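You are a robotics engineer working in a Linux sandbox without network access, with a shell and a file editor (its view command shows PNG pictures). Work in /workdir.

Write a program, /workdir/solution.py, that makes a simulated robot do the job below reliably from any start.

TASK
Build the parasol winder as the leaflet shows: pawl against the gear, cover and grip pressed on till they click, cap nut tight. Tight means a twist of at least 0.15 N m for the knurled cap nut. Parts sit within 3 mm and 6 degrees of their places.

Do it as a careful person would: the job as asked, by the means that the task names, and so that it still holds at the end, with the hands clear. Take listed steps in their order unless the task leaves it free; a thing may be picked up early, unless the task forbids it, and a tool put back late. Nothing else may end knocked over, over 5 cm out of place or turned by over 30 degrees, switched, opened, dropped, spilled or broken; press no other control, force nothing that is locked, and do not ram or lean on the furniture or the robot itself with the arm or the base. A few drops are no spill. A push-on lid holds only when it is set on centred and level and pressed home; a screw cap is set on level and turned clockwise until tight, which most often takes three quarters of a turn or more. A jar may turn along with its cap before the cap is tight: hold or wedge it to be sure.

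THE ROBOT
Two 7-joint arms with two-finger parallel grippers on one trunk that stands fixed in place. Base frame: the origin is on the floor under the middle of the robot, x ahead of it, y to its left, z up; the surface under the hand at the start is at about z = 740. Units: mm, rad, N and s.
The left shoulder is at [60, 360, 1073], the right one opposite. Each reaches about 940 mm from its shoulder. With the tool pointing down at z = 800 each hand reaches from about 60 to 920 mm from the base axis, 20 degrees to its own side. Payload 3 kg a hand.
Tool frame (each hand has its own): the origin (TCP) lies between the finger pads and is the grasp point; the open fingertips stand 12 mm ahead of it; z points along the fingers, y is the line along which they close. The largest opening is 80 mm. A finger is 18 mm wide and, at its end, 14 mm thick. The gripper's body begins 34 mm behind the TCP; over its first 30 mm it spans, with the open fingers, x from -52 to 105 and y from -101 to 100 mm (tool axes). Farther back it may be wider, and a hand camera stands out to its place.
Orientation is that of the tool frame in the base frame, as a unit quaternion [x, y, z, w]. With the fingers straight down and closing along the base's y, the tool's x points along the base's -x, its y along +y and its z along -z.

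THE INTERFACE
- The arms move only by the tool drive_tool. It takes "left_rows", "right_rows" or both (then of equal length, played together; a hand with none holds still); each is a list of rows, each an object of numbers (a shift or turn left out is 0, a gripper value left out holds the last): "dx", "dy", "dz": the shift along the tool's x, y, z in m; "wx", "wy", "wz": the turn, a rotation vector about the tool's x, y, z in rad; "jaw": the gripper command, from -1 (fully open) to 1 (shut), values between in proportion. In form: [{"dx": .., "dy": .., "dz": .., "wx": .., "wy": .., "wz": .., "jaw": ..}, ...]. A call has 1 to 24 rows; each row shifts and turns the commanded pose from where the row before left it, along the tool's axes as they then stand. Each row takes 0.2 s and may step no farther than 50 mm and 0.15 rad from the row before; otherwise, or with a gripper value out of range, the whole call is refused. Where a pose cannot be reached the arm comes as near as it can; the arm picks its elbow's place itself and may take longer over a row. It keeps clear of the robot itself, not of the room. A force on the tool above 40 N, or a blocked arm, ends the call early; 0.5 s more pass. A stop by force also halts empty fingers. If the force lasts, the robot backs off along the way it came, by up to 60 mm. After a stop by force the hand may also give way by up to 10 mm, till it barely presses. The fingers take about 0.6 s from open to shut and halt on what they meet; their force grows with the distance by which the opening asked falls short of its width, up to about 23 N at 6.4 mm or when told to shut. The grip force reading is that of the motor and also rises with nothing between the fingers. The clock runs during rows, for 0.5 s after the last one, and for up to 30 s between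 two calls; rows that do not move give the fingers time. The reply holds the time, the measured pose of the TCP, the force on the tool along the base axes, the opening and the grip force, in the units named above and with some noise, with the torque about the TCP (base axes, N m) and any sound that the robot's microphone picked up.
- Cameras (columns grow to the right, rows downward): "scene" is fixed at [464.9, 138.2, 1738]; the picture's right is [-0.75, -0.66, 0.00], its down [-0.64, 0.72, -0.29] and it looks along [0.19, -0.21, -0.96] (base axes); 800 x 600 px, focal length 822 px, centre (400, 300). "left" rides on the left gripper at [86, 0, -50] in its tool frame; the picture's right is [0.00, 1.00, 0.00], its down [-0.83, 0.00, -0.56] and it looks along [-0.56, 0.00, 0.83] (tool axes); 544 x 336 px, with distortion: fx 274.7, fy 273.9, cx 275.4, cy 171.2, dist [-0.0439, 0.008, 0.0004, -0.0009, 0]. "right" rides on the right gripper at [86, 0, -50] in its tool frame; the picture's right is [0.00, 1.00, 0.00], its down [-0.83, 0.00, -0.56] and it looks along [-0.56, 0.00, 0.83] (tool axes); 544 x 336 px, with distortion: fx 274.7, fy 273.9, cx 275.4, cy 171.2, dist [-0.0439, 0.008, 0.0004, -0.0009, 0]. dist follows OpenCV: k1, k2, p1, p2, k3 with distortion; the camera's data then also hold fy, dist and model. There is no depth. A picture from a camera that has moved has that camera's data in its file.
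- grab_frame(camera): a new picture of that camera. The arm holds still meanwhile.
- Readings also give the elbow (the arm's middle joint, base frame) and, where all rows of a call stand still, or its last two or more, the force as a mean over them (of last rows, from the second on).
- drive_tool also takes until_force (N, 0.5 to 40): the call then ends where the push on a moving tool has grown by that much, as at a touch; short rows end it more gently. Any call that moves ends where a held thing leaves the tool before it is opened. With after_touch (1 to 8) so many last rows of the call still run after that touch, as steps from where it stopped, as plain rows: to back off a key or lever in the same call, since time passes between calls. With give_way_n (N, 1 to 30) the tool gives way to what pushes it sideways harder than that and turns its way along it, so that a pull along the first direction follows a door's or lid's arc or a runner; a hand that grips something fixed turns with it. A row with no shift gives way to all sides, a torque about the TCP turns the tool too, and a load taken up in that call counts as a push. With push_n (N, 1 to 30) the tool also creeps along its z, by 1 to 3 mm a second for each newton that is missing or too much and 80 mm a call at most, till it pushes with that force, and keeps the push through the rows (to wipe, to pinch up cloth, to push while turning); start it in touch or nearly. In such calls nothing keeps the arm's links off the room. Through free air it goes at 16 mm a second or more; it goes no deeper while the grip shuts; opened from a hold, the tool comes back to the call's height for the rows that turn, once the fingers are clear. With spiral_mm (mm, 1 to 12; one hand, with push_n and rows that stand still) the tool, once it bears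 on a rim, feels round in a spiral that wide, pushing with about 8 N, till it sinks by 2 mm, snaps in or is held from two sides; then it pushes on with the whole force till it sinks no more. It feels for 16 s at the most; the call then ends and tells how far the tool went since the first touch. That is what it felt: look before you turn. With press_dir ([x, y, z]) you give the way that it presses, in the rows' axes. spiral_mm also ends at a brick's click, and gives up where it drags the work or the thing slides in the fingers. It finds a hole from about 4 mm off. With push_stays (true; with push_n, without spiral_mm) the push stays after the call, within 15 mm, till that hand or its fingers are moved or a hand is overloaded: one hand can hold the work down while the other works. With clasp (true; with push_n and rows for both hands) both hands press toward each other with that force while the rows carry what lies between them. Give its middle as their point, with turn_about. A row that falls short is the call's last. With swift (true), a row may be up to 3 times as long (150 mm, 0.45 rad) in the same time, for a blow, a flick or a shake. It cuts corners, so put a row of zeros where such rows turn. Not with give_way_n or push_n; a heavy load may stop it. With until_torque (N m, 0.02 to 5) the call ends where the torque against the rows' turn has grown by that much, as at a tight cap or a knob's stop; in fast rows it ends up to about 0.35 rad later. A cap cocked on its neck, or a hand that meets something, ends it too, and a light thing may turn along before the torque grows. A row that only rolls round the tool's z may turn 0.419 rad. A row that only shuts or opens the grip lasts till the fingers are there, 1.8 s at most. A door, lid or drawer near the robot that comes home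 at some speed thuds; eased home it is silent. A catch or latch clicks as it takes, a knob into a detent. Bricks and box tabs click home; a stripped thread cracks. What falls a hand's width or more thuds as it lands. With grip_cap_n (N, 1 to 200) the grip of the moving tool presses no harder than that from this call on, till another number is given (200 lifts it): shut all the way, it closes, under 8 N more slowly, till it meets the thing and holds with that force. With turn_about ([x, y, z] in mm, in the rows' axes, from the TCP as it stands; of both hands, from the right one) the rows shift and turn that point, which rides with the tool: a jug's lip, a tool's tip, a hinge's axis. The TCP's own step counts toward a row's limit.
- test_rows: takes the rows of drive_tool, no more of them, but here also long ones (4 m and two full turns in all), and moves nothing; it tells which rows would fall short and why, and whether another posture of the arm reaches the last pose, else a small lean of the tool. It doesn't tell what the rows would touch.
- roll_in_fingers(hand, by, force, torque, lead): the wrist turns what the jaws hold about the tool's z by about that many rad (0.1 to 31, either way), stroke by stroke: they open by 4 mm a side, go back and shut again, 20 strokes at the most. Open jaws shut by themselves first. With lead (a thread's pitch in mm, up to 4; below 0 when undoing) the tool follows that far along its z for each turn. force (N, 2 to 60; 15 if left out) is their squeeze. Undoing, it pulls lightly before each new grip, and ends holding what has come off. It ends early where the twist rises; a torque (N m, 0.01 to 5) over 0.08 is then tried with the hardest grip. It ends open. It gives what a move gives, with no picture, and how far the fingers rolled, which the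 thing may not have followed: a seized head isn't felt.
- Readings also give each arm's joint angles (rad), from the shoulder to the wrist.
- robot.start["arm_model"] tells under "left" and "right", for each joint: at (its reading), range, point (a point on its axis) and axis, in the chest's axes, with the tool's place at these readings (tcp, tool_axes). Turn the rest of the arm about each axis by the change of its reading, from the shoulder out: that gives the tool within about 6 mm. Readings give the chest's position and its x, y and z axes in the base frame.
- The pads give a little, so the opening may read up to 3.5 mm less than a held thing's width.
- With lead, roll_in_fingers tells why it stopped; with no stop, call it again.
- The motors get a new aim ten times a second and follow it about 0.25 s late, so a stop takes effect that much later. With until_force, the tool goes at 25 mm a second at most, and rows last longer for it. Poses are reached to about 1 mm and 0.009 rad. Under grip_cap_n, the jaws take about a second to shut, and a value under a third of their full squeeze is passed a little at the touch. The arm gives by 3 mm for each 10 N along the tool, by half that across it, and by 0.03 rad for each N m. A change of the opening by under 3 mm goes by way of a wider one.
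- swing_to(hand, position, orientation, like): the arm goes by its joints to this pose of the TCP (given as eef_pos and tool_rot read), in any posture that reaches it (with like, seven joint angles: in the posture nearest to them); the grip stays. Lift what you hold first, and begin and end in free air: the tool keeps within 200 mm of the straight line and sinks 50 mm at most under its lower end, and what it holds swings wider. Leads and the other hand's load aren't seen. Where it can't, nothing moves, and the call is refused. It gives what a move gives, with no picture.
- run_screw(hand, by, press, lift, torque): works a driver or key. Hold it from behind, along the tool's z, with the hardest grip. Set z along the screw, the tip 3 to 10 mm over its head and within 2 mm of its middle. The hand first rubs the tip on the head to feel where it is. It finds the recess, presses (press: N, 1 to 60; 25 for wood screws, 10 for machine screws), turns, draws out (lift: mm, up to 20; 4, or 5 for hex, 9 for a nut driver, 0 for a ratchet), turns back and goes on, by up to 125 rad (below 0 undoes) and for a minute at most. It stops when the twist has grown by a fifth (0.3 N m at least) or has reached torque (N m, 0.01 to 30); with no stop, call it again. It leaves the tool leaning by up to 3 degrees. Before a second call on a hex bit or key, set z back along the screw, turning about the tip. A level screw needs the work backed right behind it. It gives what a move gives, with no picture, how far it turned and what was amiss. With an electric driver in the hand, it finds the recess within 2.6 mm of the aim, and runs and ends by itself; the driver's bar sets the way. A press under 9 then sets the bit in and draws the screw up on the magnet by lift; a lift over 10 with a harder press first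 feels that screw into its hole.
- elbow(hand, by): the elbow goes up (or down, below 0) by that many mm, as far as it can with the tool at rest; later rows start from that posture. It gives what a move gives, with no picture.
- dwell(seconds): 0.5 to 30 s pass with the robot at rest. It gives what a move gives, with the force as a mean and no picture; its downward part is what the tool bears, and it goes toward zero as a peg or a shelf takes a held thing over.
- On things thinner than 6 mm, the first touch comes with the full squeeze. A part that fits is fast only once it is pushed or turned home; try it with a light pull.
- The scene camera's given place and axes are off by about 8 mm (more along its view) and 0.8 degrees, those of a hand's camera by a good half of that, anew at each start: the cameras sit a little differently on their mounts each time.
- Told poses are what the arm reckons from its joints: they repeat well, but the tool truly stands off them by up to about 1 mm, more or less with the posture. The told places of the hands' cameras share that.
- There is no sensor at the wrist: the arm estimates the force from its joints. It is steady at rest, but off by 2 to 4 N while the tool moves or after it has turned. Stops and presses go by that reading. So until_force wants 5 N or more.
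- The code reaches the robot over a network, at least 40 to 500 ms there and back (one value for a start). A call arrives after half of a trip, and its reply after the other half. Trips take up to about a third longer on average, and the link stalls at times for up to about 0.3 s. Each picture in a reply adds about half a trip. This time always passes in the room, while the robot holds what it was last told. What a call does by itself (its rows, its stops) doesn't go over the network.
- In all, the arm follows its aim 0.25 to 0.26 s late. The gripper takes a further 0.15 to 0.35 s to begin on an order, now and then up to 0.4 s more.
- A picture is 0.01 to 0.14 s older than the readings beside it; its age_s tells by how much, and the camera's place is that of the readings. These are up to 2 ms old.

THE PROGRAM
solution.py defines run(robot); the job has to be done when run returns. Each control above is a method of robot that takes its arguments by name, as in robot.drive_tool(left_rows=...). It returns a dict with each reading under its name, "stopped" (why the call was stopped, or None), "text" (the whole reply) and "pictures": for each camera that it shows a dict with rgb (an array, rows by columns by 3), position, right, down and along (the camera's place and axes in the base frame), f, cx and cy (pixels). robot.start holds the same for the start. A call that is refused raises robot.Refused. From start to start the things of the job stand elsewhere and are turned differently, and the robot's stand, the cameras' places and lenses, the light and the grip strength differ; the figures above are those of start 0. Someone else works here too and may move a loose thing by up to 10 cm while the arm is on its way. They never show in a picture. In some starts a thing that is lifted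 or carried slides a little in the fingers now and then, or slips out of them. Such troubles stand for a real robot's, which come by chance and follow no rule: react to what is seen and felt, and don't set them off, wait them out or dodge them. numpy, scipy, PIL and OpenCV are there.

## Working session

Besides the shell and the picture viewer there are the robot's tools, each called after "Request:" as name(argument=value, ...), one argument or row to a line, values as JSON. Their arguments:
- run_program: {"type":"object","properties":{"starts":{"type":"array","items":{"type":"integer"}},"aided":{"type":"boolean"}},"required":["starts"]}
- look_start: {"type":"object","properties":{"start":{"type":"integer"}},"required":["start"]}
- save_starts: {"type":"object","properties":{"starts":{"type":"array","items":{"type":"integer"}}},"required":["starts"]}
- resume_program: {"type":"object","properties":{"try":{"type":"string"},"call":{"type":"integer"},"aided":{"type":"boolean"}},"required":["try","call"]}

Start 0 reads:
time_s: 0.0
left_eef_pos: [576.8, 253.0, 1045.4]
left_tool_rot: [-0.001, 1.0, 0.0, 0.0]
left_ft_force: [0.0, 0.0, 0.0]
left_moment: [0.0, 0.0, 0.0]
left_gripper_width: 80.1
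left_grasp_force: 0.0
left_joint angles: [0.145, -0.031, 0.059, 2.176, 0.002, 0.997, 0.204]
left_elbow: [131.1, 345.1, 1390.9]
right_eef_pos: [493.5, -200.2, 1035.9]
right_tool_rot: [-0.001, 1.0, 0.0, 0.0]
right_ft_force: [0.0, 0.0, 0.0]
right_moment: [0.0, 0.0, 0.0]
right_gripper_width: 80.1
right_grasp_force: 0.0
right_joint angles: [0.236, -0.215, 0.115, 2.405, 0.03, 0.951, 0.33]
right_elbow: [70.0, -348.1, 1398.8]
chest position: [0.1, -0.1, 1073.1]
chest axes: [[1.0, 0.0004, 0.0], [-0.0004, 1.0, 0.0], [0.0, 0.0, 1.0]]
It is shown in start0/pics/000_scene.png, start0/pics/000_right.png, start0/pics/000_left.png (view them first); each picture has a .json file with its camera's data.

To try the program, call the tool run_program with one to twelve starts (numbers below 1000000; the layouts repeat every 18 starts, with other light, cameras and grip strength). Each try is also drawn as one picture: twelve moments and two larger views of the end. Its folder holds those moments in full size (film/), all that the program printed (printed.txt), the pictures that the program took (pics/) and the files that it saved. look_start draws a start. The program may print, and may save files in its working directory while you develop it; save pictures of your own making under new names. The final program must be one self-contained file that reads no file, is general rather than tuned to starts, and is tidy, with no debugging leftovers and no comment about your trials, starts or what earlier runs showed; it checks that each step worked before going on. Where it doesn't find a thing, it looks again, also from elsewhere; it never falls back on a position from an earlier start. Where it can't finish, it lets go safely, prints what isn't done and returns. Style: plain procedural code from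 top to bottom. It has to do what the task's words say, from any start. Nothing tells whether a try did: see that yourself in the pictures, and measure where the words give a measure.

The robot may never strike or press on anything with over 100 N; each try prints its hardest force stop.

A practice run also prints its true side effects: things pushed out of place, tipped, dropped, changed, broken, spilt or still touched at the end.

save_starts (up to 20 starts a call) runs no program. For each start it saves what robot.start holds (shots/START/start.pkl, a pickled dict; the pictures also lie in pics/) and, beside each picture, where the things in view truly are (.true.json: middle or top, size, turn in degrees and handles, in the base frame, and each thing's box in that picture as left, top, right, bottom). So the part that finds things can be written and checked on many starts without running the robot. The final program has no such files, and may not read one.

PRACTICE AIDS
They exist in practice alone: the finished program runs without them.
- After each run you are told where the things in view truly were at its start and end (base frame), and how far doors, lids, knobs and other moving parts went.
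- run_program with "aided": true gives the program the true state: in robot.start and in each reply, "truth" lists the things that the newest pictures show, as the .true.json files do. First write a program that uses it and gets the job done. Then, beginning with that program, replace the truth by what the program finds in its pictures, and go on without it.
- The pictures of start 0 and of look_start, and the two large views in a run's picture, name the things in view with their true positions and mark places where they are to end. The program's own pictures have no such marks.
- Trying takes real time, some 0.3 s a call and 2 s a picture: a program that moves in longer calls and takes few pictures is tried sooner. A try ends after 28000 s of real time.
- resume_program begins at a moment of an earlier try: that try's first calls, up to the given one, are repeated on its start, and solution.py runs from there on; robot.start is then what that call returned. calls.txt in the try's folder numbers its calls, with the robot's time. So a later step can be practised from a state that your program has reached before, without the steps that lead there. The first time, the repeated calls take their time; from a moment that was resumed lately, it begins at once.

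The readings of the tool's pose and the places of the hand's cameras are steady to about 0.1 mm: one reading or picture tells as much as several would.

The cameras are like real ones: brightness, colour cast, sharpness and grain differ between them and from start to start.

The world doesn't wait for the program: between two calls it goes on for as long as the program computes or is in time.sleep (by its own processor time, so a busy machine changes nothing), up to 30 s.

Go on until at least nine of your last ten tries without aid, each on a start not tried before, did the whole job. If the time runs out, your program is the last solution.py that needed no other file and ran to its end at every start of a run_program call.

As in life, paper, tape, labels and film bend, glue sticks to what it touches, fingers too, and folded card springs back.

```bash
cd /workdir; ls -laR . | head -50; cat start0/pics/*.json; nproc; free -g
```

```text
.:
total 16
drwxr-xr-x  4 agent agent 4096 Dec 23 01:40 .
drwxr-xr-x 22 root  root  4096 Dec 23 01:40 ..
drwxr-xr-x  2 agent agent 4096 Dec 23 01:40 pics
drwxr-xr-x  3 agent agent 4096 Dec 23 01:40 start0

./pics:
total 8
drwxr-xr-x 2 agent agent 4096 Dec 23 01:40 .
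drwxr-xr-x 4 agent agent 4096 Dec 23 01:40 ..

./start0:
total 12
drwxr-xr-x 3 agent agent 4096 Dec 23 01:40 .
drwxr-xr-x 4 agent agent 4096 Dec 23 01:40 ..
drwxr-xr-x 2 agent agent 4096 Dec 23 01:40 pics

./start0/pics:
total 1208
drwxr-xr-x 2 agent agent   4096 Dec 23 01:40 .
drwxr-xr-x 3 agent agent   4096 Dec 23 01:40 ..
-rw-r--r-- 1 agent agent    271 Jan  1  1970 000_left.json
-rw-r--r-- 1 agent agent 215583 Jan  1  1970 000_left.png
-rw-r--r-- 1 agent agent    272 Jan  1  1970 000_right.json
-rw-r--r-- 1 agent agent 233573 Jan  1  1970 000_right.png
-rw-r--r-- 1 agent agent    196 Jan  1  1970 000_scene.json
-rw-r--r-- 1 agent agent 758545 Jan  1  1970 000_scene.png
{"position": [489.9, 253.0, 1095.9], "right": [-0.0024, 1.0, 0.0003], "down": [0.8277, 0.0018, 0.5613], "along": [0.5613, 0.0016, -0.8277], "f": 274.7, "cx": 275.4, "cy": 171.2, "fy": 273.9, "dist": [-0.0439, 0.008, 0.0004, -0.0009, 0], "model": "radial", "age_s": 0.114}{"position": [406.3, -199.2, 1087.3], "right": [-0.0019, 1.0, 0.0001], "down": [0.8275, 0.0016, 0.5615], "along": [0.5615, 0.0012, -0.8275], "f": 274.7, "cx": 275.4, "cy": 171.2, "fy": 273.9, "dist": [-0.0439, 0.008, 0.0004, -0.0009, 0], "model": "radial", "age_s": 0.104}{"position": [464.9, 138.2, 1738.0], "right": [-0.7485, -0.6631, 0.0], "down": [-0.6354, 0.7173, -0.2859], "along": [0.1896, -0.214, -0.9583], "f": 821.6, "cx": 400.0, "cy": 300.0, "age_s": 0.124}2
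               total        used        free      shared  buff/cache   available
Mem:               3           0           3           0           0           3
Swap:              0           0           0
```

View /workdir/start0/pics/000_scene.png

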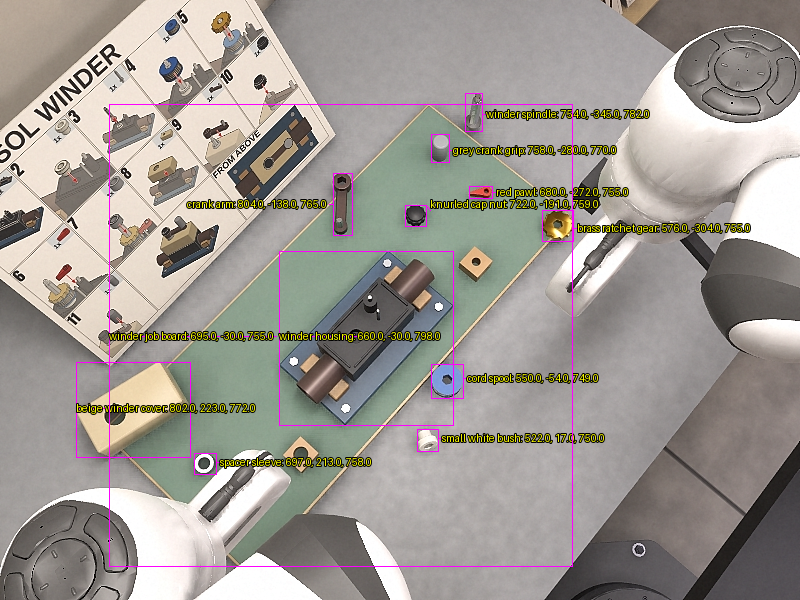

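View /workdir/start0/pics/000_right.png

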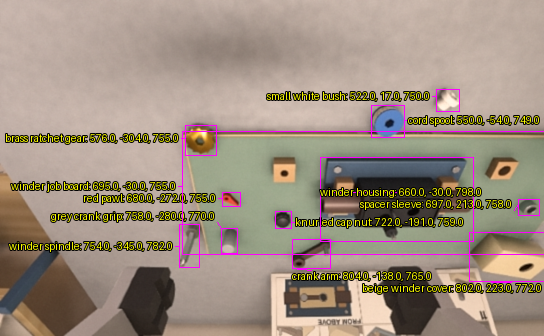

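View /workdir/start0/pics/000_left.png

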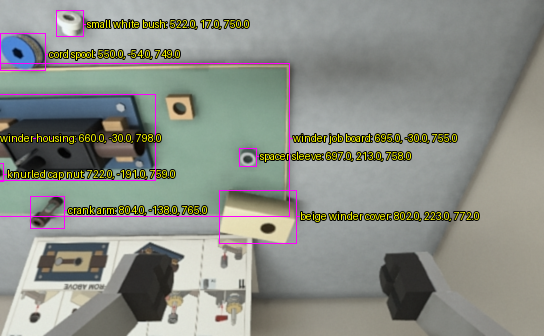

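Request:
save_starts(
  starts=[0,1,2,3,4,5,6,7,8,9,10,11,12,13,14,15,16,17],
)

```text
shots/0: start.pkl, pics/000_scene.true.json, pics/000_right.true.json, pics/000_left.true.json
shots/1: start.pkl, pics/000_scene.true.json, pics/000_right.true.json, pics/000_left.true.json
shots/2: start.pkl, pics/000_scene.true.json, pics/000_right.true.json, pics/000_left.true.json
shots/3: start.pkl, pics/000_scene.true.json, pics/000_right.true.json, pics/000_left.true.json
shots/4: start.pkl, pics/000_scene.true.json, pics/000_right.true.json, pics/000_left.true.json
shots/5: start.pkl, pics/000_scene.true.json, pics/000_right.true.json, pics/000_left.true.json
shots/6: start.pkl, pics/000_scene.true.json, pics/000_right.true.json, pics/000_left.true.json
shots/7: start.pkl, pics/000_scene.true.json, pics/000_right.true.json, pics/000_left.true.json
shots/8: start.pkl, pics/000_scene.true.json, pics/000_right.true.json, pics/000_left.true.json
shots/9: start.pkl, pics/000_scene.true.json, pics/000_right.true.json, pics/000_left.true.json
shots/10: start.pkl, pics/000_scene.true.json, pics/000_right.true.json, pics/000_left.true.json
shots/11: start.pkl, pics/000_scene.true.json, pics/000_right.true.json, pics/000_left.true.json
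shots/12: start.pkl, pics/000_scene.true.json, pics/000_right.true.json, pics/000_left.true.json
shots/13: start.pkl, pics/000_scene.true.json, pics/000_right.true.json, pics/000_left.true.json
shots/14: start.pkl, pics/000_scene.true.json, pics/000_right.true.json, pics/000_left.true.json
shots/15: start.pkl, pics/000_scene.true.json, pics/000_right.true.json, pics/000_left.true.json
shots/16: start.pkl, pics/000_scene.true.json, pics/000_right.true.json, pics/000_left.true.json
shots/17: start.pkl, pics/000_scene.true.json, pics/000_right.true.json, pics/000_left.true.json
```

```bash
cd /workdir; ls -R shots | head -40; cat shots/0/pics/*scene*.true.json; python3 -c "
import pickle
d=pickle.load(open('shots/0/start.pkl','rb'))
for k,v in d.items():
    if k!='pictures': print(k,v)
print({k:{a:(b if a!='rgb' else b.shape) for a,b in v.items()} for k,v in d['pictures'].items()})
"; python3 -V; pip list 2>/dev/null
```

```text
shots:
0
1
10
11
12
13
14
15
16
17
2
3
4
5
6
7
8
9

shots/0:
pics
start.pkl

shots/0/pics:
000_left.json
000_left.png
000_left.true.json
000_right.json
000_right.png
000_right.true.json
000_scene.json
000_scene.png
000_scene.true.json

shots/1:
pics
start.pkl

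shots/1/pics:
{"time_s": 0.0, "things": [{"name": "small white bush", "centre": [522.0, 17.0, 750.0], "size": [24.0, 24.0, 19.0], "yaw": -124.0, "tilt": 71, "foot_top_z": [733.0, 767.0], "box": [417, 429, 438, 451]}, {"name": "winder spindle", "centre": [754.0, -345.0, 782.0], "size": [22.0, 22.0, 84.0], "yaw": 22.0, "tilt": 0, "foot_top_z": [740.0, 824.0], "box": [465, 93, 482, 131]}, {"name": "cord spool", "centre": [550.0, -54.0, 749.0], "size": [38.0, 37.0, 18.0], "yaw": 117.0, "tilt": 0, "foot_top_z": [740.0, 758.0], "box": [431, 364, 463, 398]}, {"name": "brass ratchet gear", "centre": [576.0, -304.0, 755.0], "size": [39.0, 38.0, 8.0], "yaw": 22.0, "tilt": 0, "foot_top_z": [751.0, 759.0], "box": [542, 210, 573, 241]}, {"name": "spacer sleeve", "centre": [697.0, 213.0, 758.0], "size": [23.0, 23.0, 14.0], "yaw": -107.0, "tilt": 0, "foot_top_z": [751.0, 765.0], "box": [194, 453, 216, 474]}, {"name": "crank arm", "centre": [804.0, -138.0, 765.0], "size": [81.0, 24.0, 28.0], "yaw": 131.0, "tilt": 0, "foot_top_z": [751.0, 779.0], "box": [333, 173, 352, 235]}, {"name": "red pawl", "centre": [680.0, -272.0, 755.0], "size": [30.0, 14.0, 9.0], "yaw": 49.0, "tilt": 0, "foot_top_z": [751.0, 760.0], "box": [469, 186, 492, 198]}, {"name": "beige winder cover", "centre": [802.0, 223.0, 772.0], "size": [110.0, 58.0, 43.0], "yaw": -105.0, "tilt": 0, "foot_top_z": [751.0, 794.0], "box": [76, 362, 190, 457]}, {"name": "knurled cap nut", "centre": [722.0, -191.0, 759.0], "size": [26.0, 26.0, 16.0], "yaw": -134.0, "tilt": 0, "foot_top_z": [751.0, 767.0], "box": [405, 205, 426, 226]}, {"name": "grey crank grip", "centre": [758.0, -280.0, 770.0], "size": [23.0, 23.0, 38.0], "yaw": -2.0, "tilt": 0, "foot_top_z": [751.0, 789.0], "box": [431, 134, 449, 162]}, {"name": "winder housing", "centre":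 [660.0, -30.0, 798.0], "size": [210.0, 110.0, 95.0], "yaw": -90.0, "tilt": 0, "foot_top_z": [751.0, 846.0], "box": [279, 251, 453, 425]}, {"name": "winder job board", "centre": [695.0, -30.0, 755.0], "size": [600.0, 250.0, 31.0], "yaw": -90.0, "tilt": 0, "foot_top_z": [740.0, 771.0], "box": [109, 104, 572, 566]}]}stopped None
text time_s: 0.0
left_eef_pos: [576.8, 253.0, 1045.4]
left_tool_rot: [-0.001, 1.0, 0.0, 0.0]
left_ft_force: [0.0, 0.0, 0.0]
left_moment: [0.0, 0.0, 0.0]
left_gripper_width: 80.1
left_grasp_force: 0.0
left_joint angles: [0.145, -0.031, 0.059, 2.176, 0.002, 0.997, 0.204]
left_elbow: [131.1, 345.1, 1390.9]
right_eef_pos: [493.5, -200.2, 1035.9]
right_tool_rot: [-0.001, 1.0, 0.0, 0.0]
right_ft_force: [0.0, 0.0, 0.0]
right_moment: [0.0, 0.0, 0.0]
right_gripper_width: 80.1
right_grasp_force: 0.0
right_joint angles: [0.236, -0.215, 0.115, 2.405, 0.03, 0.951, 0.33]
right_elbow: [70.0, -348.1, 1398.8]
chest position: [0.1, -0.1, 1073.1]
chest axes: [[1.0, 0.0004, 0.0], [-0.0004, 1.0, 0.0], [0.0, 0.0, 1.0]]
time_s 0.0
left_eef_pos [576.8, 253.0, 1045.4]
left_tool_rot [-0.001, 1.0, 0.0, 0.0]
left_ft_force [0.0, 0.0, 0.0]
left_moment [0.0, 0.0, 0.0]
left_gripper_width 80.1
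left_grasp_force 0.0
left_joint angles [0.145, -0.031, 0.059, 2.176, 0.002, 0.997, 0.204]
left_elbow [131.1, 345.1, 1390.9]
right_eef_pos [493.5, -200.2, 1035.9]
right_tool_rot [-0.001, 1.0, 0.0, 0.0]
right_ft_force [0.0, 0.0, 0.0]
right_moment [0.0, 0.0, 0.0]
right_gripper_width 80.1
right_grasp_force 0.0
right_joint angles [0.236, -0.215, 0.115, 2.405, 0.03, 0.951, 0.33]
right_elbow [70.0, -348.1, 1398.8]
chest position [0.1, -0.1, 1073.1]
chest axes [[1.0, 0.0004, 0.0], [-0.0004, 1.0, 0.0], [0.0, 0.0, 1.0]]
arm_model {'left': {'at': [0.14434, -0.03124, 0.05969, 2.17573, 0.00192, 0.99746, 0.20368], 'range': [[-2.86234, 2.86234], [-1.72788, 1.72788], [-2.86234, 2.86234], [0.10472, 3.03687], [-2.86234, 2.86234], [-0.57596, 3.12414], [-3.64774, 2.07694]], 'point': [[60.0, 360.0, 0.0], [60.0, 360.0, 0.0], [50.2, 361.4, 315.8], [131.0, 344.7, 318.4], [490.7, 270.6, 179.3], [490.7, 270.6, 179.3], [576.9, 252.9, 72.3]], 'axis': [[0.0, 0.0, -1.0], [0.1438, 0.9896, 0.0], [0.0309, -0.0045, -0.9995], [0.2026, 0.9793, 0.0019], [-0.8227, 0.1691, 0.5427], [0.2015, 0.9795, 0.0002], [0.0002, -0.0003, 1.0]], 'slides': [False, False, False, False, False, False, False], 'tcp': [576.9, 252.9, -27.7], 'tool_axes': [[-1.0, -0.0007, 0.0002], [-0.0007, 1.0, 0.0003], [-0.0002, 0.0003, -1.0]]}, 'right': {'at': [0.23527, -0.21502, 0.11449, 2.40524, 0.03002, 0.95051, 0.32899], 'range': [[-2.86234, 2.86234], [-1.72788, 1.72788], [-2.86234, 2.86234], [0.10472, 3.03687], [-2.86234, 2.86234], [-0.57596, 3.12414], [-3.64774, 2.07694]], 'point': [[60.0, -360.0, 0.0], [60.0, -360.0, 0.0], [-5.6, -375.7, 308.7], [70.1, -347.9, 326.2], [410.2, -228.9, 170.0], [410.2, -228.9, 170.0], [493.4, -200.4, 63.0]], 'axis': [[0.0, 0.0, 1.0], [-0.2331, 0.9724, 0.0], [-0.2076, -0.0498, 0.977], [-0.3402, 0.9401, -0.0244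], [0.7697, 0.2634, -0.5815], [-0.3237, 0.9461, 0.0001], [-0.0003, 0.0, -1.0]], 'slides': [False, False, False, False, False, False, False], 'tcp': [493.4, -200.4, -37.0], 'tool_axes': [[-1.0, -0.0006, 0.0003], [-0.0006, 1.0, 0.0], [-0.0003, 0.0, -1.0]]}}
{'scene': {'position': array([ 464.9,  138.2, 1738. ]), 'right': array([-0.7485, -0.6631,  0.    ]), 'down': array([-0.6354,  0.7173, -0.2859]), 'along': array([ 0.1896, -0.214 , -0.9583]), 'f': 821.6, 'cx': 400.0, 'cy': 300.0, 'age_s': 0.124, 'rgb': (600, 800, 3)}, 'right': {'position': array([ 406.3, -199.2, 1087.3]), 'right': array([-1.9e-03,  1.0e+00,  1.0e-04]), 'down': array([0.8275, 0.0016, 0.5615]), 'along': array([ 0.5615,  0.0012, -0.8275]), 'f': 274.7, 'cx': 275.4, 'cy': 171.2, 'fy': 273.9, 'dist': array([-0.0439,  0.008 ,  0.0004, -0.0009,  0.    ]), 'model': 'radial', 'age_s': 0.104, 'rgb': (336, 544, 3)}, 'left': {'position': array([ 489.9,  253. , 1095.9]), 'right': array([-2.4e-03,  1.0e+00,  3.0e-04]), 'down': array([0.8277, 0.0018, 0.5613]), 'along': array([ 0.5613,  0.0016, -0.8277]), 'f': 274.7, 'cx': 275.4, 'cy': 171.2, 'fy': 273.9, 'dist': array([-0.0439,  0.008 ,  0.0004, -0.0009,  0.    ]), 'model': 'radial', 'age_s': 0.114, 'rgb': (336, 544, 3)}}
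Python 3.13.15
```

```bash
cd /workdir; cat > /tmp/a.py <<'E'
import json,pickle,numpy as np
from PIL import Image
for s in range(18):
    t=json.load(open(f'shots/{s}/pics/000_scene.true.json'))
    d=pickle.load(open(f'shots/{s}/start.pkl','rb'))
    print('==',s,d['left_eef_pos'],d['right_eef_pos'],d['pictures']['scene']['position'],d['pictures']['scene']['along'],d['pictures']['scene']['f'],d['pictures']['left']['f'])
    th={x['name']:x for c in ['left','right','scene'] for x in json.load(open(f'shots/{s}/pics/000_{c}.true.json'))['things']}
    sc={x['name'] for x in t['things']}
    for n,x in sorted(th.items()):
        print('  ',n.ljust(20),x['centre'],x['size'],x['yaw'],x['tilt'],x['foot_top_z'],'' if n in sc else 'NOTSCENE', {k:v for k,v in x.items() if k not in('name','centre','size','yaw','tilt','foot_top_z','box')} or '')
for k in range(3):
    im=Image.new('RGB',(2400,1200))
    for i in range(6):
        d=pickle.load(open(f'shots/{k*6+i}/start.pkl','rb'))
        im.paste(Image.fromarray(d['pictures']['scene']['rgb']),(i%3*800,i//3*600))
    im.save(f'/tmp/m{k}.png')
E
python3 /tmp/a.py; python3 -c "
import cv2,scipy,numpy;print(cv2.__version__,scipy.__version__,numpy.__version__)"; python3 -c "import torch"; which gcc g++ cc; python3 -c "help('modules')" 2>/dev/null | tail -70
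```

```text
== 0 [576.8, 253.0, 1045.4] [493.5, -200.2, 1035.9] [ 464.9  138.2 1738. ] [ 0.1896 -0.214  -0.9583] 821.6 274.7
   beige winder cover   [802.0, 223.0, 772.0] [110.0, 58.0, 43.0] -105.0 0 [751.0, 794.0]  
   brass ratchet gear   [576.0, -304.0, 755.0] [39.0, 38.0, 8.0] 22.0 0 [751.0, 759.0]  
   cord spool           [550.0, -54.0, 749.0] [38.0, 37.0, 18.0] 117.0 0 [740.0, 758.0]  
   crank arm            [804.0, -138.0, 765.0] [81.0, 24.0, 28.0] 131.0 0 [751.0, 779.0]  
   grey crank grip      [758.0, -280.0, 770.0] [23.0, 23.0, 38.0] -2.0 0 [751.0, 789.0]  
   knurled cap nut      [722.0, -191.0, 759.0] [26.0, 26.0, 16.0] -134.0 0 [751.0, 767.0]  
   red pawl             [680.0, -272.0, 755.0] [30.0, 14.0, 9.0] 49.0 0 [751.0, 760.0]  
   small white bush     [522.0, 17.0, 750.0] [24.0, 24.0, 19.0] -124.0 71 [733.0, 767.0]  
   spacer sleeve        [697.0, 213.0, 758.0] [23.0, 23.0, 14.0] -107.0 0 [751.0, 765.0]  
   winder housing       [660.0, -30.0, 798.0] [210.0, 110.0, 95.0] -90.0 0 [751.0, 846.0]  
   winder job board     [695.0, -30.0, 755.0] [600.0, 250.0, 31.0] -90.0 0 [740.0, 771.0]  
   winder spindle       [754.0, -345.0, 782.0] [22.0, 22.0, 84.0] 22.0 0 [740.0, 824.0]  
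== 1 [463.9, 251.0, 1076.9] [546.1, -271.0, 1032.5] [ 402.    82.2 1763.2] [ 0.1461 -0.0545 -0.9878] 589.7 274.7
   beige winder cover   [728.0, 138.0, 772.0] [110.0, 58.0, 43.0] 165.0 0 [751.0, 794.0]  
   brass ratchet gear   [521.0, -266.0, 755.0] [39.0, 38.0, 8.0] -52.0 0 [751.0, 759.0]  
   cord spool           [467.0, 104.0, 749.0] [38.0, 37.0, 18.0] -20.0 0 [740.0, 758.0]  
   crank arm            [575.0, -366.0, 760.0] [81.0, 24.0, 28.0] -95.0 8 [740.0, 780.0]  
   grey crank grip      [766.0, -242.0, 770.0] [23.0, 23.0, 38.0] 36.0 0 [751.0, 789.0]  
   knurled cap nut      [613.0, -208.0, 759.0] [26.0, 26.0, 16.0] -35.0 0 [751.0, 767.0]  
   red pawl             [707.0, -261.0, 755.0] [30.0, 14.0, 9.0] -29.0 0 [751.0, 760.0]  
   small white bush     [546.0, 207.0, 760.0] [24.0, 24.0, 19.0] -45.0 0 [751.0, 770.0]  
   spacer sleeve        [619.0, 290.0, 747.0] [23.0, 23.0, 14.0] 151.0 0 [740.0, 754.0]  
   winder housing       [610.0, -30.0, 798.0] [210.0, 110.0, 95.0] -90.0 0 [751.0, 846.0]  
   winder job board     [645.0, -30.0, 755.0] [600.0, 250.0, 31.0] -90.0 0 [740.0, 771.0]  
   winder spindle       [757.0, -5.0, 793.0] [22.0, 22.0, 84.0] -45.0 0 [751.0, 835.0]  
== 2 [613.6, 320.2, 1040.8] [587.1, -316.9, 1041.3] [ 335.8  -45.2 1725.4] [ 0.336   0.0859 -0.9379] 754.8 274.7
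   beige winder cover   [851.0, 191.0, 772.0] [110.0, 58.0, 43.0] -80.0 0 [751.0, 794.0]  
   brass ratchet gear   [665.0, -275.0, 755.0] [39.0, 38.0, 8.0] 90.0 0 [751.0, 759.0]  
   cord spool           [725.0, 211.0, 760.0] [38.0, 37.0, 18.0] 124.0 0 [751.0, 769.0]  
   crank arm            [840.0, -32.0, 765.0] [81.0, 24.0, 28.0] -38.0 0 [751.0, 779.0]  
   grey crank grip      [836.0, -309.0, 770.0] [23.0, 23.0, 38.0] 178.0 0 [751.0, 789.0]  
   knurled cap nut      [717.0, -219.0, 759.0] [26.0, 26.0, 16.0] -150.0 0 [751.0, 767.0]  
   red pawl             [798.0, -243.0, 755.0] [30.0, 14.0, 9.0] -55.0 0 [751.0, 760.0]  
   small white bush     [713.0, 289.0, 749.0] [24.0, 24.0, 19.0] -120.0 0 [740.0, 759.0]  
   spacer sleeve        [610.0, -47.0, 751.0] [23.0, 23.0, 14.0] 93.0 90 [735.0, 767.0]  
   winder housing       [710.0, -30.0, 798.0] [210.0, 110.0, 95.0] -90.0 0 [751.0, 846.0]  
   winder job board     [745.0, -30.0, 755.0] [600.0, 250.0, 31.0] -90.0 0 [740.0, 771.0]  
   winder spindle       [841.0, 31.0, 793.0] [22.0, 22.0, 84.0] 101.0 0 [751.0, 835.0]  
== 3 [506.1, 208.2, 1072.8] [483.7, -232.5, 1023.0] [ 333.6   40.7 1727.1] [ 0.2209 -0.0355 -0.9746] 677.4 274.7
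   beige winder cover   [739.0, 246.0, 772.0] [110.0, 58.0, 43.0] 62.0 0 [751.0, 794.0]  
   brass ratchet gear   [530.0, -176.0, 755.0] [39.0, 38.0, 8.0] -152.0 0 [751.0, 759.0]  
   cord spool           [512.0, -1.0, 757.0] [38.0, 37.0, 18.0] -58.0 28 [737.0, 777.0]  
   crank arm            [712.0, -38.0, 765.0] [81.0, 24.0, 28.0] -118.0 0 [751.0, 779.0]  
   grey crank grip      [684.0, -263.0, 770.0] [23.0, 23.0, 38.0] 110.0 0 [751.0, 789.0]  
   knurled cap nut      [622.0, -129.0, 759.0] [26.0, 26.0, 16.0] -170.0 0 [751.0, 767.0]  
   red pawl             [655.0, -196.0, 755.0] [30.0, 14.0, 9.0] 70.0 0 [751.0, 760.0]  
   small white bush     [508.0, 121.0, 749.0] [24.0, 24.0, 19.0] 46.0 0 [740.0, 759.0]  
   spacer sleeve        [530.0, 172.0, 758.0] [23.0, 23.0, 14.0] 16.0 0 [751.0, 765.0]  
   winder housing       [610.0, 20.0, 798.0] [210.0, 110.0, 95.0] -90.0 0 [751.0, 846.0]  
   winder job board     [645.0, 20.0, 755.0] [600.0, 250.0, 31.0] -90.0 0 [740.0, 771.0]  
   winder spindle       [619.0, -249.0, 793.0] [22.0, 22.0, 84.0] 84.0 0 [751.0, 835.0]  
== 4 [544.3, 321.5, 1068.1] [629.1, -154.6, 1065.5] [ 259.    18.4 1750.8] [ 0.311   0.1575 -0.9373] 736.0 274.7
   beige winder cover   [710.0, 154.0, 772.0] [110.0, 58.0, 43.0] 89.0 0 [751.0, 794.0]  
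   brass ratchet gear   [508.0, -162.0, 751.0] [39.0, 38.0, 8.0] -120.0 21 [737.0, 764.0]  
   cord spool           [490.0, 355.0, 749.0] [38.0, 37.0, 18.0] -157.0 0 [740.0, 758.0]  
   crank arm            [625.0, -244.0, 754.0] [81.0, 24.0, 28.0] 179.0 0 [740.0, 768.0]  
   grey crank grip      [753.0, -144.0, 770.0] [23.0, 23.0, 38.0] -44.0 0 [751.0, 789.0]  
   knurled cap nut      [609.0, -81.0, 759.0] [26.0, 26.0, 16.0] 84.0 0 [751.0, 767.0]  
   red pawl             [619.0, -139.0, 755.0] [30.0, 14.0, 9.0] -75.0 0 [751.0, 760.0]  
   small white bush     [722.0, 236.0, 760.0] [24.0, 24.0, 19.0] -96.0 0 [751.0, 770.0]  
   spacer sleeve        [735.0, 278.0, 758.0] [23.0, 23.0, 14.0] 172.0 0 [751.0, 765.0]  
   winder housing       [610.0, 70.0, 798.0] [210.0, 110.0, 95.0] -90.0 0 [751.0, 846.0]  
   winder job board     [645.0, 70.0, 755.0] [600.0, 250.0, 31.0] -90.0 0 [740.0, 771.0]  
   winder spindle       [501.0, 192.0, 782.0] [22.0, 22.0, 84.0] 86.0 0 [740.0, 824.0]  
== 5 [658.8, 219.1, 1057.7] [570.1, -296.7, 1038.4] [ 484.4  -87.2 1731.4] [ 0.139   0.1447 -0.9797] 746.0 274.7
   beige winder cover   [786.0, 182.0, 772.0] [110.0, 58.0, 43.0] 94.0 0 [751.0, 794.0]  
   brass ratchet gear   [457.0, -176.0, 744.0] [39.0, 38.0, 8.0] -173.0 0 [740.0, 748.0]  
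   cord spool           [636.0, 279.0, 757.0] [38.0, 37.0, 18.0] -96.0 28 [739.0, 774.0]  
   crank arm            [802.0, -199.0, 765.0] [81.0, 24.0, 28.0] 157.0 0 [751.0, 779.0]  
   grey crank grip      [737.0, -286.0, 770.0] [23.0, 23.0, 38.0] -155.0 0 [751.0, 789.0]  
   knurled cap nut      [680.0, -165.0, 759.0] [26.0, 26.0, 16.0] -143.0 0 [751.0, 767.0]  
   red pawl             [675.0, -252.0, 755.0] [30.0, 14.0, 9.0] -161.0 0 [751.0, 760.0]  
   small white bush     [776.0, -103.0, 760.0] [24.0, 24.0, 19.0] 128.0 0 [751.0, 770.0]  
   spacer sleeve        [830.0, -127.0, 752.0] [23.0, 23.0, 14.0] -91.0 90 [738.0, 765.0]  
   winder housing       [660.0, -30.0, 798.0] [210.0, 110.0, 95.0] -90.0 0 [751.0, 846.0]  
   winder job board     [695.0, -30.0, 755.0] [600.0, 250.0, 31.0] -90.0 0 [740.0, 771.0]  
   winder spindle       [553.0, -254.0, 782.0] [22.0, 22.0, 84.0] 166.0 0 [740.0, 824.0]  
== 6 [482.9, 256.3, 1011.2] [505.9, -180.4, 1035.4] [ 331.9  165.6 1749.3] [ 0.2743 -0.1524 -0.9495] 659.4 274.7
   beige winder cover   [673.0, 274.0, 772.0] [110.0, 58.0, 43.0] -17.0 0 [751.0, 794.0]  
   brass ratchet gear   [529.0, -243.0, 755.0] [39.0, 38.0, 8.0] -32.0 0 [751.0, 759.0]  
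   cord spool           [509.0, 104.0, 756.0] [38.0, 37.0, 18.0] -34.0 24 [737.0, 775.0]  
   crank arm            [706.0, -293.0, 761.0] [81.0, 24.0, 28.0] -19.0 23 [738.0, 784.0]  
   grey crank grip      [765.0, -210.0, 770.0] [23.0, 23.0, 38.0] -19.0 0 [751.0, 789.0]  
   knurled cap nut      [613.0, -142.0, 759.0] [26.0, 26.0, 16.0] -135.0 0 [751.0, 767.0]  
   red pawl             [642.0, -248.0, 755.0] [30.0, 14.0, 9.0] 92.0 0 [751.0, 760.0]  
   small white bush     [526.0, 287.0, 760.0] [24.0, 24.0, 19.0] 173.0 0 [751.0, 770.0]  
   spacer sleeve        [696.0, 125.0, 758.0] [23.0, 23.0, 14.0] -142.0 0 [751.0, 765.0]  
   winder housing       [610.0, 20.0, 798.0] [210.0, 110.0, 95.0] -90.0 0 [751.0, 846.0]  
   winder job board     [645.0, 20.0, 755.0] [600.0, 250.0, 31.0] -90.0 0 [740.0, 771.0]  
   winder spindle       [757.0, 3.0, 793.0] [22.0, 22.0, 84.0] -30.0 0 [751.0, 835.0]  
== 7 [555.8, 337.7, 1074.3] [512.8, -160.1, 1005.8] [ 420.8 -149.4 1722. ] [ 0.2485  0.2418 -0.938 ] 732.8 274.7
   beige winder cover   [791.0, 197.0, 772.0] [110.0, 58.0, 43.0] 101.0 0 [751.0, 794.0]  
   brass ratchet gear   [426.0, -156.0, 744.0] [39.0, 38.0, 8.0] 108.0 0 [740.0, 748.0]  
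   cord spool           [689.0, 293.0, 760.0] [38.0, 37.0, 18.0] 122.0 0 [751.0, 769.0]  
   crank arm            [768.0, 61.0, 765.0] [81.0, 24.0, 28.0] -71.0 0 [751.0, 779.0]  
   grey crank grip      [748.0, -203.0, 770.0] [23.0, 23.0, 38.0] 140.0 0 [751.0, 789.0]  
   knurled cap nut      [733.0, -137.0, 759.0] [26.0, 26.0, 16.0] -28.0 0 [751.0, 767.0]  
   red pawl             [696.0, -192.0, 755.0] [30.0, 14.0, 9.0] 51.0 0 [751.0, 760.0]  
   small white bush     [686.0, 346.0, 749.0] [24.0, 24.0, 19.0] 180.0 0 [740.0, 759.0]  
   spacer sleeve        [774.0, -35.0, 758.0] [23.0, 23.0, 14.0] -59.0 0 [751.0, 765.0]  
   winder housing       [660.0, 20.0, 798.0] [210.0, 110.0, 95.0] -90.0 0 [751.0, 846.0]  
   winder job board     [695.0, 20.0, 755.0] [600.0, 250.0, 31.0] -90.0 0 [740.0, 771.0]  
   winder spindle       [653.0, -324.0, 782.0] [22.0, 22.0, 84.0] 86.0 0 [740.0, 824.0]  
== 8 [522.0, 178.0, 1068.3] [609.5, -334.1, 1112.6] [ 449.6   40.1 1810.5] [ 0.2239 -0.1611 -0.9612] 824.2 274.7
   beige winder cover   [772.0, 39.0, 772.0] [110.0, 58.0, 43.0] -91.0 0 [751.0, 794.0]  
   brass ratchet gear   [567.0, -341.0, 754.0] [39.0, 38.0, 8.0] -35.0 33 [736.0, 772.0]  
   cord spool           [670.0, 228.0, 757.0] [38.0, 37.0, 18.0] -146.0 29 [736.0, 778.0]  
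   crank arm            [832.0, -375.0, 754.0] [81.0, 24.0, 28.0] 94.0 0 [740.0, 768.0]  
   grey crank grip      [792.0, -279.0, 770.0] [23.0, 23.0, 38.0] -175.0 0 [751.0, 789.0]  
   knurled cap nut      [700.0, -240.0, 759.0] [26.0, 26.0, 16.0] 90.0 0 [751.0, 767.0]  
   red pawl             [653.0, -276.0, 755.0] [30.0, 14.0, 9.0] 154.0 0 [751.0, 760.0]  
   small white bush     [560.0, -198.0, 749.0] [24.0, 24.0, 19.0] 99.0 0 [740.0, 759.0]  
   spacer sleeve        [808.0, -94.0, 758.0] [23.0, 23.0, 14.0] -23.0 0 [751.0, 765.0]  
   winder housing       [660.0, -80.0, 798.0] [210.0, 110.0, 95.0] -90.0 0 [751.0, 846.0]  
   winder job board     [695.0, -80.0, 755.0] [600.0, 250.0, 31.0] -90.0 0 [740.0, 771.0]  
   winder spindle       [749.0, -320.0, 793.0] [22.0, 22.0, 84.0] -98.0 0 [751.0, 835.0]  
== 9 [504.8, 249.0, 1052.7] [620.5, -278.1, 1047.6] [ 215.5  -32.9 1704.1] [ 0.3869  0.0267 -0.9217] 710.6 274.7
   beige winder cover   [742.0, 180.0, 772.0] [110.0, 58.0, 43.0] -65.0 0 [751.0, 794.0]  
   brass ratchet gear   [361.0, -80.0, 744.0] [39.0, 38.0, 8.0] -73.0 0 [740.0, 748.0]  
   cord spool           [769.0, -11.0, 760.0] [38.0, 37.0, 18.0] 100.0 0 [751.0, 769.0]  
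   crank arm            [481.0, -135.0, 754.0] [81.0, 24.0, 28.0] -109.0 0 [740.0, 768.0]  
   grey crank grip      [694.0, -207.0, 770.0] [23.0, 23.0, 38.0] -85.0 0 [751.0, 789.0]  
   knurled cap nut      [616.0, -140.0, 759.0] [26.0, 26.0, 16.0] -64.0 0 [751.0, 767.0]  
   red pawl             [634.0, -238.0, 755.0] [30.0, 14.0, 9.0] 48.0 0 [751.0, 760.0]  
   small white bush     [779.0, 277.0, 749.0] [24.0, 24.0, 19.0] -123.0 0 [740.0, 759.0]  
   spacer sleeve        [509.0, 22.0, 752.0] [23.0, 23.0, 14.0] -112.0 34 [737.0, 766.0]  
   winder housing       [610.0, 20.0, 798.0] [210.0, 110.0, 95.0] -90.0 0 [751.0, 846.0]  
   winder job board     [645.0, 20.0, 755.0] [600.0, 250.0, 31.0] -90.0 0 [740.0, 771.0]  
   winder spindle       [526.0, 150.0, 793.0] [22.0, 22.0, 84.0] 93.0 0 [751.0, 835.0]  
== 10 [467.3, 259.9, 1025.5] [598.4, -273.2, 1047.5] [ 330.1  -24.8 1712.5] [ 0.2497  0.0482 -0.9671] 715.9 274.7
   beige winder cover   [720.0, 210.0, 772.0] [110.0, 58.0, 43.0] -90.0 0 [751.0, 794.0]  
   brass ratchet gear   [434.0, -219.0, 744.0] [39.0, 38.0, 8.0] -142.0 0 [740.0, 748.0]  
   cord spool           [524.0, 197.0, 760.0] [38.0, 37.0, 18.0] -129.0 0 [751.0, 769.0]  
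   crank arm            [628.0, -299.0, 762.0] [81.0, 24.0, 28.0] 94.0 11 [740.0, 783.0]  
   grey crank grip      [728.0, -254.0, 770.0] [23.0, 23.0, 38.0] -99.0 0 [751.0, 789.0]  
   knurled cap nut      [583.0, -182.0, 759.0] [26.0, 26.0, 16.0] -64.0 0 [751.0, 767.0]  
   red pawl             [575.0, -230.0, 755.0] [30.0, 14.0, 9.0] 148.0 0 [751.0, 760.0]  
   small white bush     [521.0, 15.0, 760.0] [24.0, 24.0, 19.0] 111.0 0 [751.0, 770.0]  
   spacer sleeve        [616.0, 220.0, 758.0] [23.0, 23.0, 14.0] -94.0 0 [751.0, 765.0]  
   winder housing       [610.0, 20.0, 798.0] [210.0, 110.0, 95.0] -90.0 0 [751.0, 846.0]  
   winder job board     [645.0, 20.0, 755.0] [600.0, 250.0, 31.0] -90.0 0 [740.0, 771.0]  
   winder leaflet       [905.0, -39.0, 873.0] [420.0, 193.0, 265.0] -91.0 0 [740.0, 1005.0]  
   winder spindle       [513.0, 84.0, 782.0] [22.0, 22.0, 84.0] 19.0 0 [740.0, 824.0]  
== 11 [471.9, 302.3, 1083.3] [482.0, -54.3, 1037.0] [ 409.3 -131.6 1738.4] [ 0.1173  0.2542 -0.96  ] 696.1 274.7
   beige winder cover   [734.0, 319.0, 772.0] [110.0, 58.0, 43.0] 63.0 0 [751.0, 794.0]  
   brass ratchet gear   [595.0, -214.0, 755.0] [39.0, 38.0, 8.0] -53.0 0 [751.0, 759.0]  
   cord spool           [545.0, 353.0, 760.0] [38.0, 37.0, 18.0] 39.0 0 [751.0, 769.0]  
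   crank arm            [742.0, 132.0, 765.0] [81.0, 24.0, 28.0] -158.0 0 [751.0, 779.0]  
   grey crank grip      [758.0, -178.0, 770.0] [23.0, 23.0, 38.0] -110.0 0 [751.0, 789.0]  
   knurled cap nut      [650.0, -90.0, 759.0] [26.0, 26.0, 16.0] 90.0 0 [751.0, 767.0]  
   red pawl             [674.0, -183.0, 755.0] [30.0, 14.0, 9.0] -147.0 0 [751.0, 760.0]  
   small white bush     [572.0, 284.0, 760.0] [24.0, 24.0, 19.0] 84.0 0 [751.0, 770.0]  
   spacer sleeve        [476.0, 266.0, 747.0] [23.0, 23.0, 14.0] 92.0 0 [740.0, 754.0]  
   winder housing       [610.0, 70.0, 798.0] [210.0, 110.0, 95.0] -90.0 0 [751.0, 846.0]  
   winder job board     [645.0, 70.0, 755.0] [600.0, 250.0, 31.0] -90.0 0 [740.0, 771.0]  
   winder spindle       [555.0, -129.0, 793.0] [22.0, 22.0, 84.0] 75.0 0 [751.0, 835.0]  
== 12 [592.1, 270.0, 1067.6] [470.9, -282.4, 1097.4] [ 258.    58.9 1727.8] [ 0.2781 -0.1124 -0.9539] 677.5 274.7
   beige winder cover   [718.0, 232.0, 772.0] [110.0, 58.0, 43.0] 88.0 0 [751.0, 794.0]  
   brass ratchet gear   [538.0, -240.0, 755.0] [39.0, 38.0, 8.0] -110.0 0 [751.0, 759.0]  
   cord spool           [476.0, -43.0, 749.0] [38.0, 37.0, 18.0] 9.0 0 [740.0, 758.0]  
   crank arm            [739.0, 20.0, 765.0] [81.0, 24.0, 28.0] -104.0 0 [751.0, 779.0]  
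   grey crank grip      [720.0, -275.0, 770.0] [23.0, 23.0, 38.0] 90.0 0 [751.0, 789.0]  
   knurled cap nut      [700.0, -105.0, 759.0] [26.0, 26.0, 16.0] 87.0 0 [751.0, 767.0]  
   red pawl             [607.0, -262.0, 755.0] [30.0, 14.0, 9.0] -168.0 0 [751.0, 760.0]  
   small white bush     [478.0, 60.0, 749.0] [24.0, 24.0, 19.0] -148.0 0 [740.0, 759.0]  
   spacer sleeve        [526.0, 145.0, 758.0] [23.0, 23.0, 14.0] -180.0 0 [751.0, 765.0]  
   winder housing       [610.0, -30.0, 798.0] [210.0, 110.0, 95.0] -90.0 0 [751.0, 846.0]  
   winder job board     [645.0, -30.0, 755.0] [600.0, 250.0, 31.0] -90.0 0 [740.0, 771.0]  
   winder spindle       [479.0, -152.0, 782.0] [22.0, 22.0, 84.0] -176.0 0 [740.0, 824.0]  
== 13 [601.1, 255.7, 1026.3] [547.9, -175.5, 1095.9] [ 350.5   91.9 1685.9] [ 0.3046 -0.1793 -0.9354] 815.8 274.7
   beige winder cover   [720.0, 210.0, 772.0] [110.0, 58.0, 43.0] -90.0 0 [751.0, 794.0]  
   brass ratchet gear   [428.0, -177.0, 744.0] [39.0, 38.0, 8.0] -152.0 0 [740.0, 748.0]  
   cord spool           [725.0, 53.0, 760.0] [38.0, 37.0, 18.0] 119.0 0 [751.0, 769.0]  
   crank arm            [486.0, -36.0, 760.0] [81.0, 24.0, 28.0] 151.0 9 [739.0, 780.0]  
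   grey crank grip      [682.0, -207.0, 770.0] [23.0, 23.0, 38.0] 167.0 0 [751.0, 789.0]  
   knurled cap nut      [532.0, -151.0, 759.0] [26.0, 26.0, 16.0] 152.0 0 [751.0, 767.0]  
   red pawl             [637.0, -262.0, 755.0] [30.0, 14.0, 9.0] -51.0 0 [751.0, 760.0]  
   small white bush     [716.0, 298.0, 760.0] [24.0, 24.0, 19.0] -38.0 0 [751.0, 770.0]  
   spacer sleeve        [781.0, 173.0, 752.0] [23.0, 23.0, 14.0] 57.0 34 [737.0, 767.0]  
   winder housing       [610.0, 20.0, 798.0] [210.0, 110.0, 95.0] -90.0 0 [751.0, 846.0]  
   winder job board     [645.0, 20.0, 755.0] [600.0, 250.0, 31.0] -90.0 0 [740.0, 771.0]  
   winder spindle       [718.0, 119.0, 793.0] [22.0, 22.0, 84.0] 98.0 0 [751.0, 835.0]  
== 14 [484.1, 246.4, 1076.5] [553.7, -226.1, 1110.3] [ 230.8  133.8 1704.1] [ 0.3215 -0.18   -0.9296] 670.9 274.7
   beige winder cover   [711.0, 271.0, 772.0] [110.0, 58.0, 43.0] -25.0 0 [751.0, 794.0]  
   brass ratchet gear   [537.0, -228.0, 755.0] [39.0, 38.0, 8.0] 67.0 0 [751.0, 759.0]  
   cord spool           [609.0, 298.0, 760.0] [38.0, 37.0, 18.0] -30.0 0 [751.0, 769.0]  
   crank arm            [721.0, -22.0, 765.0] [81.0, 24.0, 28.0] 138.0 0 [751.0, 779.0]  
   grey crank grip      [726.0, -263.0, 770.0] [23.0, 23.0, 38.0] -159.0 0 [751.0, 789.0]  
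   knurled cap nut      [619.0, -160.0, 759.0] [26.0, 26.0, 16.0] -17.0 0 [751.0, 767.0]  
   red pawl             [613.0, -253.0, 755.0] [30.0, 14.0, 9.0] -140.0 0 [751.0, 760.0]  
   small white bush     [500.0, 135.0, 749.0] [24.0, 24.0, 19.0] 154.0 0 [740.0, 759.0]  
   spacer sleeve        [482.0, 53.0, 747.0] [23.0, 23.0, 14.0] -149.0 0 [740.0, 754.0]  
   winder housing       [610.0, 20.0, 798.0] [210.0, 110.0, 95.0] -90.0 0 [751.0, 846.0]  
   winder job board     [645.0, 20.0, 755.0] [600.0, 250.0, 31.0] -90.0 0 [740.0, 771.0]  
   winder spindle       [699.0, 127.0, 793.0] [22.0, 22.0, 84.0] -169.0 0 [751.0, 835.0]  
== 15 [503.6, 163.4, 1025.2] [542.3, -290.8, 1030.1] [ 410.4  -63.8 1763.6] [ 0.1282  0.0088 -0.9917] 649.3 274.7
   beige winder cover   [700.0, 226.0, 772.0] [110.0, 58.0, 43.0] 140.0 0 [751.0, 794.0]  
   brass ratchet gear   [565.0, -275.0, 755.0] [39.0, 38.0, 8.0] 90.0 0 [751.0, 759.0]  
   cord spool           [512.0, -75.0, 757.0] [38.0, 37.0, 18.0] -131.0 28 [736.0, 777.0]  
   crank arm            [473.0, -135.0, 754.0] [81.0, 24.0, 28.0] 170.0 0 [740.0, 768.0]  
   grey crank grip      [737.0, -287.0, 770.0] [23.0, 23.0, 38.0] 107.0 0 [751.0, 789.0]  
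   knurled cap nut      [673.0, -172.0, 759.0] [26.0, 26.0, 16.0] -90.0 0 [751.0, 767.0]  
   red pawl             [669.0, -306.0, 755.0] [30.0, 14.0, 9.0] 106.0 0 [751.0, 760.0]  
   small white bush     [483.0, 114.0, 749.0] [24.0, 24.0, 19.0] -41.0 0 [740.0, 759.0]  
   spacer sleeve        [495.0, 250.0, 747.0] [23.0, 23.0, 14.0] 25.0 0 [740.0, 754.0]  
   winder housing       [610.0, -30.0, 798.0] [210.0, 110.0, 95.0] -90.0 0 [751.0, 846.0]  
   winder job board     [645.0, -30.0, 755.0] [600.0, 250.0, 31.0] -90.0 0 [740.0, 771.0]  
   winder spindle       [727.0, 7.0, 793.0] [22.0, 22.0, 84.0] -96.0 0 [751.0, 835.0]  
== 16 [594.4, 238.4, 1007.3] [647.3, -209.5, 1072.0] [ 245.7   72.6 1741.1] [ 0.3079 -0.0756 -0.9484] 665.5 274.7
   beige winder cover   [687.0, 178.0, 772.0] [110.0, 58.0, 43.0] -59.0 0 [751.0, 794.0]  
   brass ratchet gear   [372.0, -133.0, 744.0] [39.0, 38.0, 8.0] -18.0 0 [740.0, 748.0]  
   cord spool           [530.0, 233.0, 760.0] [38.0, 37.0, 18.0] -109.0 0 [751.0, 769.0]  
   crank arm            [751.0, -189.0, 765.0] [81.0, 24.0, 28.0] -147.0 0 [751.0, 779.0]  
   grey crank grip      [763.0, -296.0, 770.0] [23.0, 23.0, 38.0] 10.0 0 [751.0, 789.0]  
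   knurled cap nut      [638.0, -167.0, 759.0] [26.0, 26.0, 16.0] 33.0 0 [751.0, 767.0]  
   red pawl             [664.0, -252.0, 755.0] [30.0, 14.0, 9.0] -150.0 0 [751.0, 760.0]  
   small white bush     [723.0, -5.0, 760.0] [24.0, 24.0, 19.0] 104.0 0 [751.0, 770.0]  
   spacer sleeve        [533.0, 301.0, 747.0] [23.0, 23.0, 14.0] -94.0 0 [740.0, 754.0]  
   winder housing       [610.0, -30.0, 798.0] [210.0, 110.0, 95.0] -90.0 0 [751.0, 846.0]  
   winder job board     [645.0, -30.0, 755.0] [600.0, 250.0, 31.0] -90.0 0 [740.0, 771.0]  
   winder leaflet       [924.0, -40.0, 873.0] [420.0, 193.0, 265.0] -92.0 0 [740.0, 1005.0]  
   winder spindle       [605.0, -337.0, 782.0] [22.0, 22.0, 84.0] -118.0 0 [740.0, 824.0]  
== 17 [512.4, 105.3, 1071.1] [582.3, -305.6, 1071.5] [ 360.   -32.8 1758.2] [ 0.1963 -0.0822 -0.9771] 618.6 274.7
   beige winder cover   [712.0, 127.0, 772.0] [110.0, 58.0, 43.0] -100.0 0 [751.0, 794.0]  
   brass ratchet gear   [553.0, -361.0, 755.0] [39.0, 38.0, 8.0] 168.0 0 [751.0, 759.0]  
   cord spool           [494.0, 20.0, 749.0] [38.0, 37.0, 18.0] 13.0 0 [740.0, 758.0]  
   crank arm            [495.0, -125.0, 760.0] [81.0, 24.0, 28.0] -124.0 13 [739.0, 780.0]  
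   grey crank grip      [767.0, -278.0, 770.0] [23.0, 23.0, 38.0] -74.0 0 [751.0, 789.0]  
   knurled cap nut      [670.0, -218.0, 759.0] [26.0, 26.0, 16.0] 81.0 0 [751.0, 767.0]  
   red pawl             [684.0, -316.0, 755.0] [30.0, 14.0, 9.0] -171.0 0 [751.0, 760.0]  
   small white bush     [694.0, -37.0, 760.0] [24.0, 24.0, 19.0] 98.0 0 [751.0, 770.0]  
   spacer sleeve        [556.0, 231.0, 752.0] [23.0, 23.0, 14.0] 109.0 35 [738.0, 766.0]  
   winder housing       [610.0, -80.0, 798.0] [210.0, 110.0, 95.0] -90.0 0 [751.0, 846.0]  
   winder job board     [645.0, -80.0, 755.0] [600.0, 250.0, 31.0] -90.0 0 [740.0, 771.0]  
   winder leaflet       [920.0, -171.0, 873.0] [420.0, 193.0, 265.0] -92.0 0 [740.0, 1005.0]  
   winder spindle       [633.0, -282.0, 793.0] [22.0, 22.0, 84.0] 35.0 0 [751.0, 835.0]  
4.12.0 1.16.1 2.3.5
_blake2             _testclinic_limited gettext             shlex
_bz2                _testexternalinspection glfw                shutil
_codecs             _testimportmultiple glob                signal
_codecs_cn          _testinternalcapi   graphlib            site
_codecs_hk          _testlimitedcapi    grp                 smtplib
_codecs_iso2022     _testmultiphase     gzip                socket
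_codecs_jp          _testsinglephase    hashlib             socketserver
_codecs_kr          _thread             heapq               sqlite3
_codecs_tw          _threading_local    hmac                sre_compile
_collections        _tokenize           html                sre_constants
_collections_abc    _tracemalloc        http                sre_parse
_colorize           _typing             idlelib             ssl
_compat_pickle      _uuid               imaplib             stat
_compression        _warnings           importlib           statistics
_contextvars        _weakref            importlib_resources string
_csv                _weakrefset         inspect             stringprep
_ctypes             _xxtestfuzz         io                  struct
_ctypes_test        _zoneinfo           ipaddress           subprocess
_curses             abc                 itertools           symtable
_curses_panel       absl                json                sys
_datetime           antigravity         keyword             sysconfig
_dbm                argparse            linecache           syslog
_decimal            array               locale              tabnanny
_elementtree        ast                 logging             tarfile
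_functools          asyncio             lzma                tempfile
_gdbm               atexit              mailbox             termios
_hashlib            base64              marshal             test
_heapq              bdb                 math                textwrap
_imp                binascii            mimetypes           this
_interpchannels     bisect              mmap                threading
_interpqueues       builtins            modulefinder        time
_interpreters       bz2                 mujoco              timeit
_io                 cProfile            multiprocessing     tkinter
_ios_support        calendar            netrc               token
_json               cmath               ntpath              tokenize
_locale             cmd                 nturl2path          tomllib
_lsprof             code                numbers             trace
_lzma               codecs              numpy               traceback
_markupbase         codeop              opcode              tracemalloc
_md5                collections         operator            tty
_multibytecodec     colorsys            optparse            turtle
_multiprocessing    compileall          os                  turtledemo
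_opcode             concurrent          pathlib             types
_opcode_metadata    configparser        pdb                 typing
_operator           contextlib          pickle              typing_extensions
_osx_support        contextvars         pickletools         unicodedata
_pickle             copy                pkgutil             unittest
_posixshmem         copyreg             platform            urllib
_posixsubprocess    csv                 plistlib            uuid
_py_abc             ctypes              poplib              venv
_pydatetime         curses              posix               warnings
_pydecimal          cv2                 posixpath           wave
_pyio               dataclasses         pprint              weakref
_pylong             datetime            profile             webbrowser
_pyrepl             dbm                 pstats              wsgiref
_queue              decimal             pty                 xml
_random             difflib             pwd                 xmlrpc
_sha1               dis                 py_compile          xxlimited
_sha2               doctest             pyclbr              xxlimited_35
_sha3               email               pydoc               xxsubtype
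_signal             encodings           pydoc_data          zipapp
_sitebuiltins       ensurepip           pyexpat             zipfile
_socket             enum                queue               zipimport
_sqlite3            errno               quopri              zipp
_sre                etils               random              zlib
_ssl                faulthandler        re                  zoneinfo

Enter any module name to get more help.  Or, type "modules spam" to search
for modules whose name or summary contain the string "spam".
Traceback (most recent call last):
  File "<string>", line 1, in <module>
    import torch
ModuleNotFoundError: No module named 'torch'
which: no gcc in (/usr/local/sbin:/usr/local/bin:/usr/sbin:/usr/bin:/sbin:/bin)
which: no g++ in (/usr/local/sbin:/usr/local/bin:/usr/sbin:/usr/bin:/sbin:/bin)
which: no cc in (/usr/local/sbin:/usr/local/bin:/usr/sbin:/usr/bin:/sbin:/bin)
```

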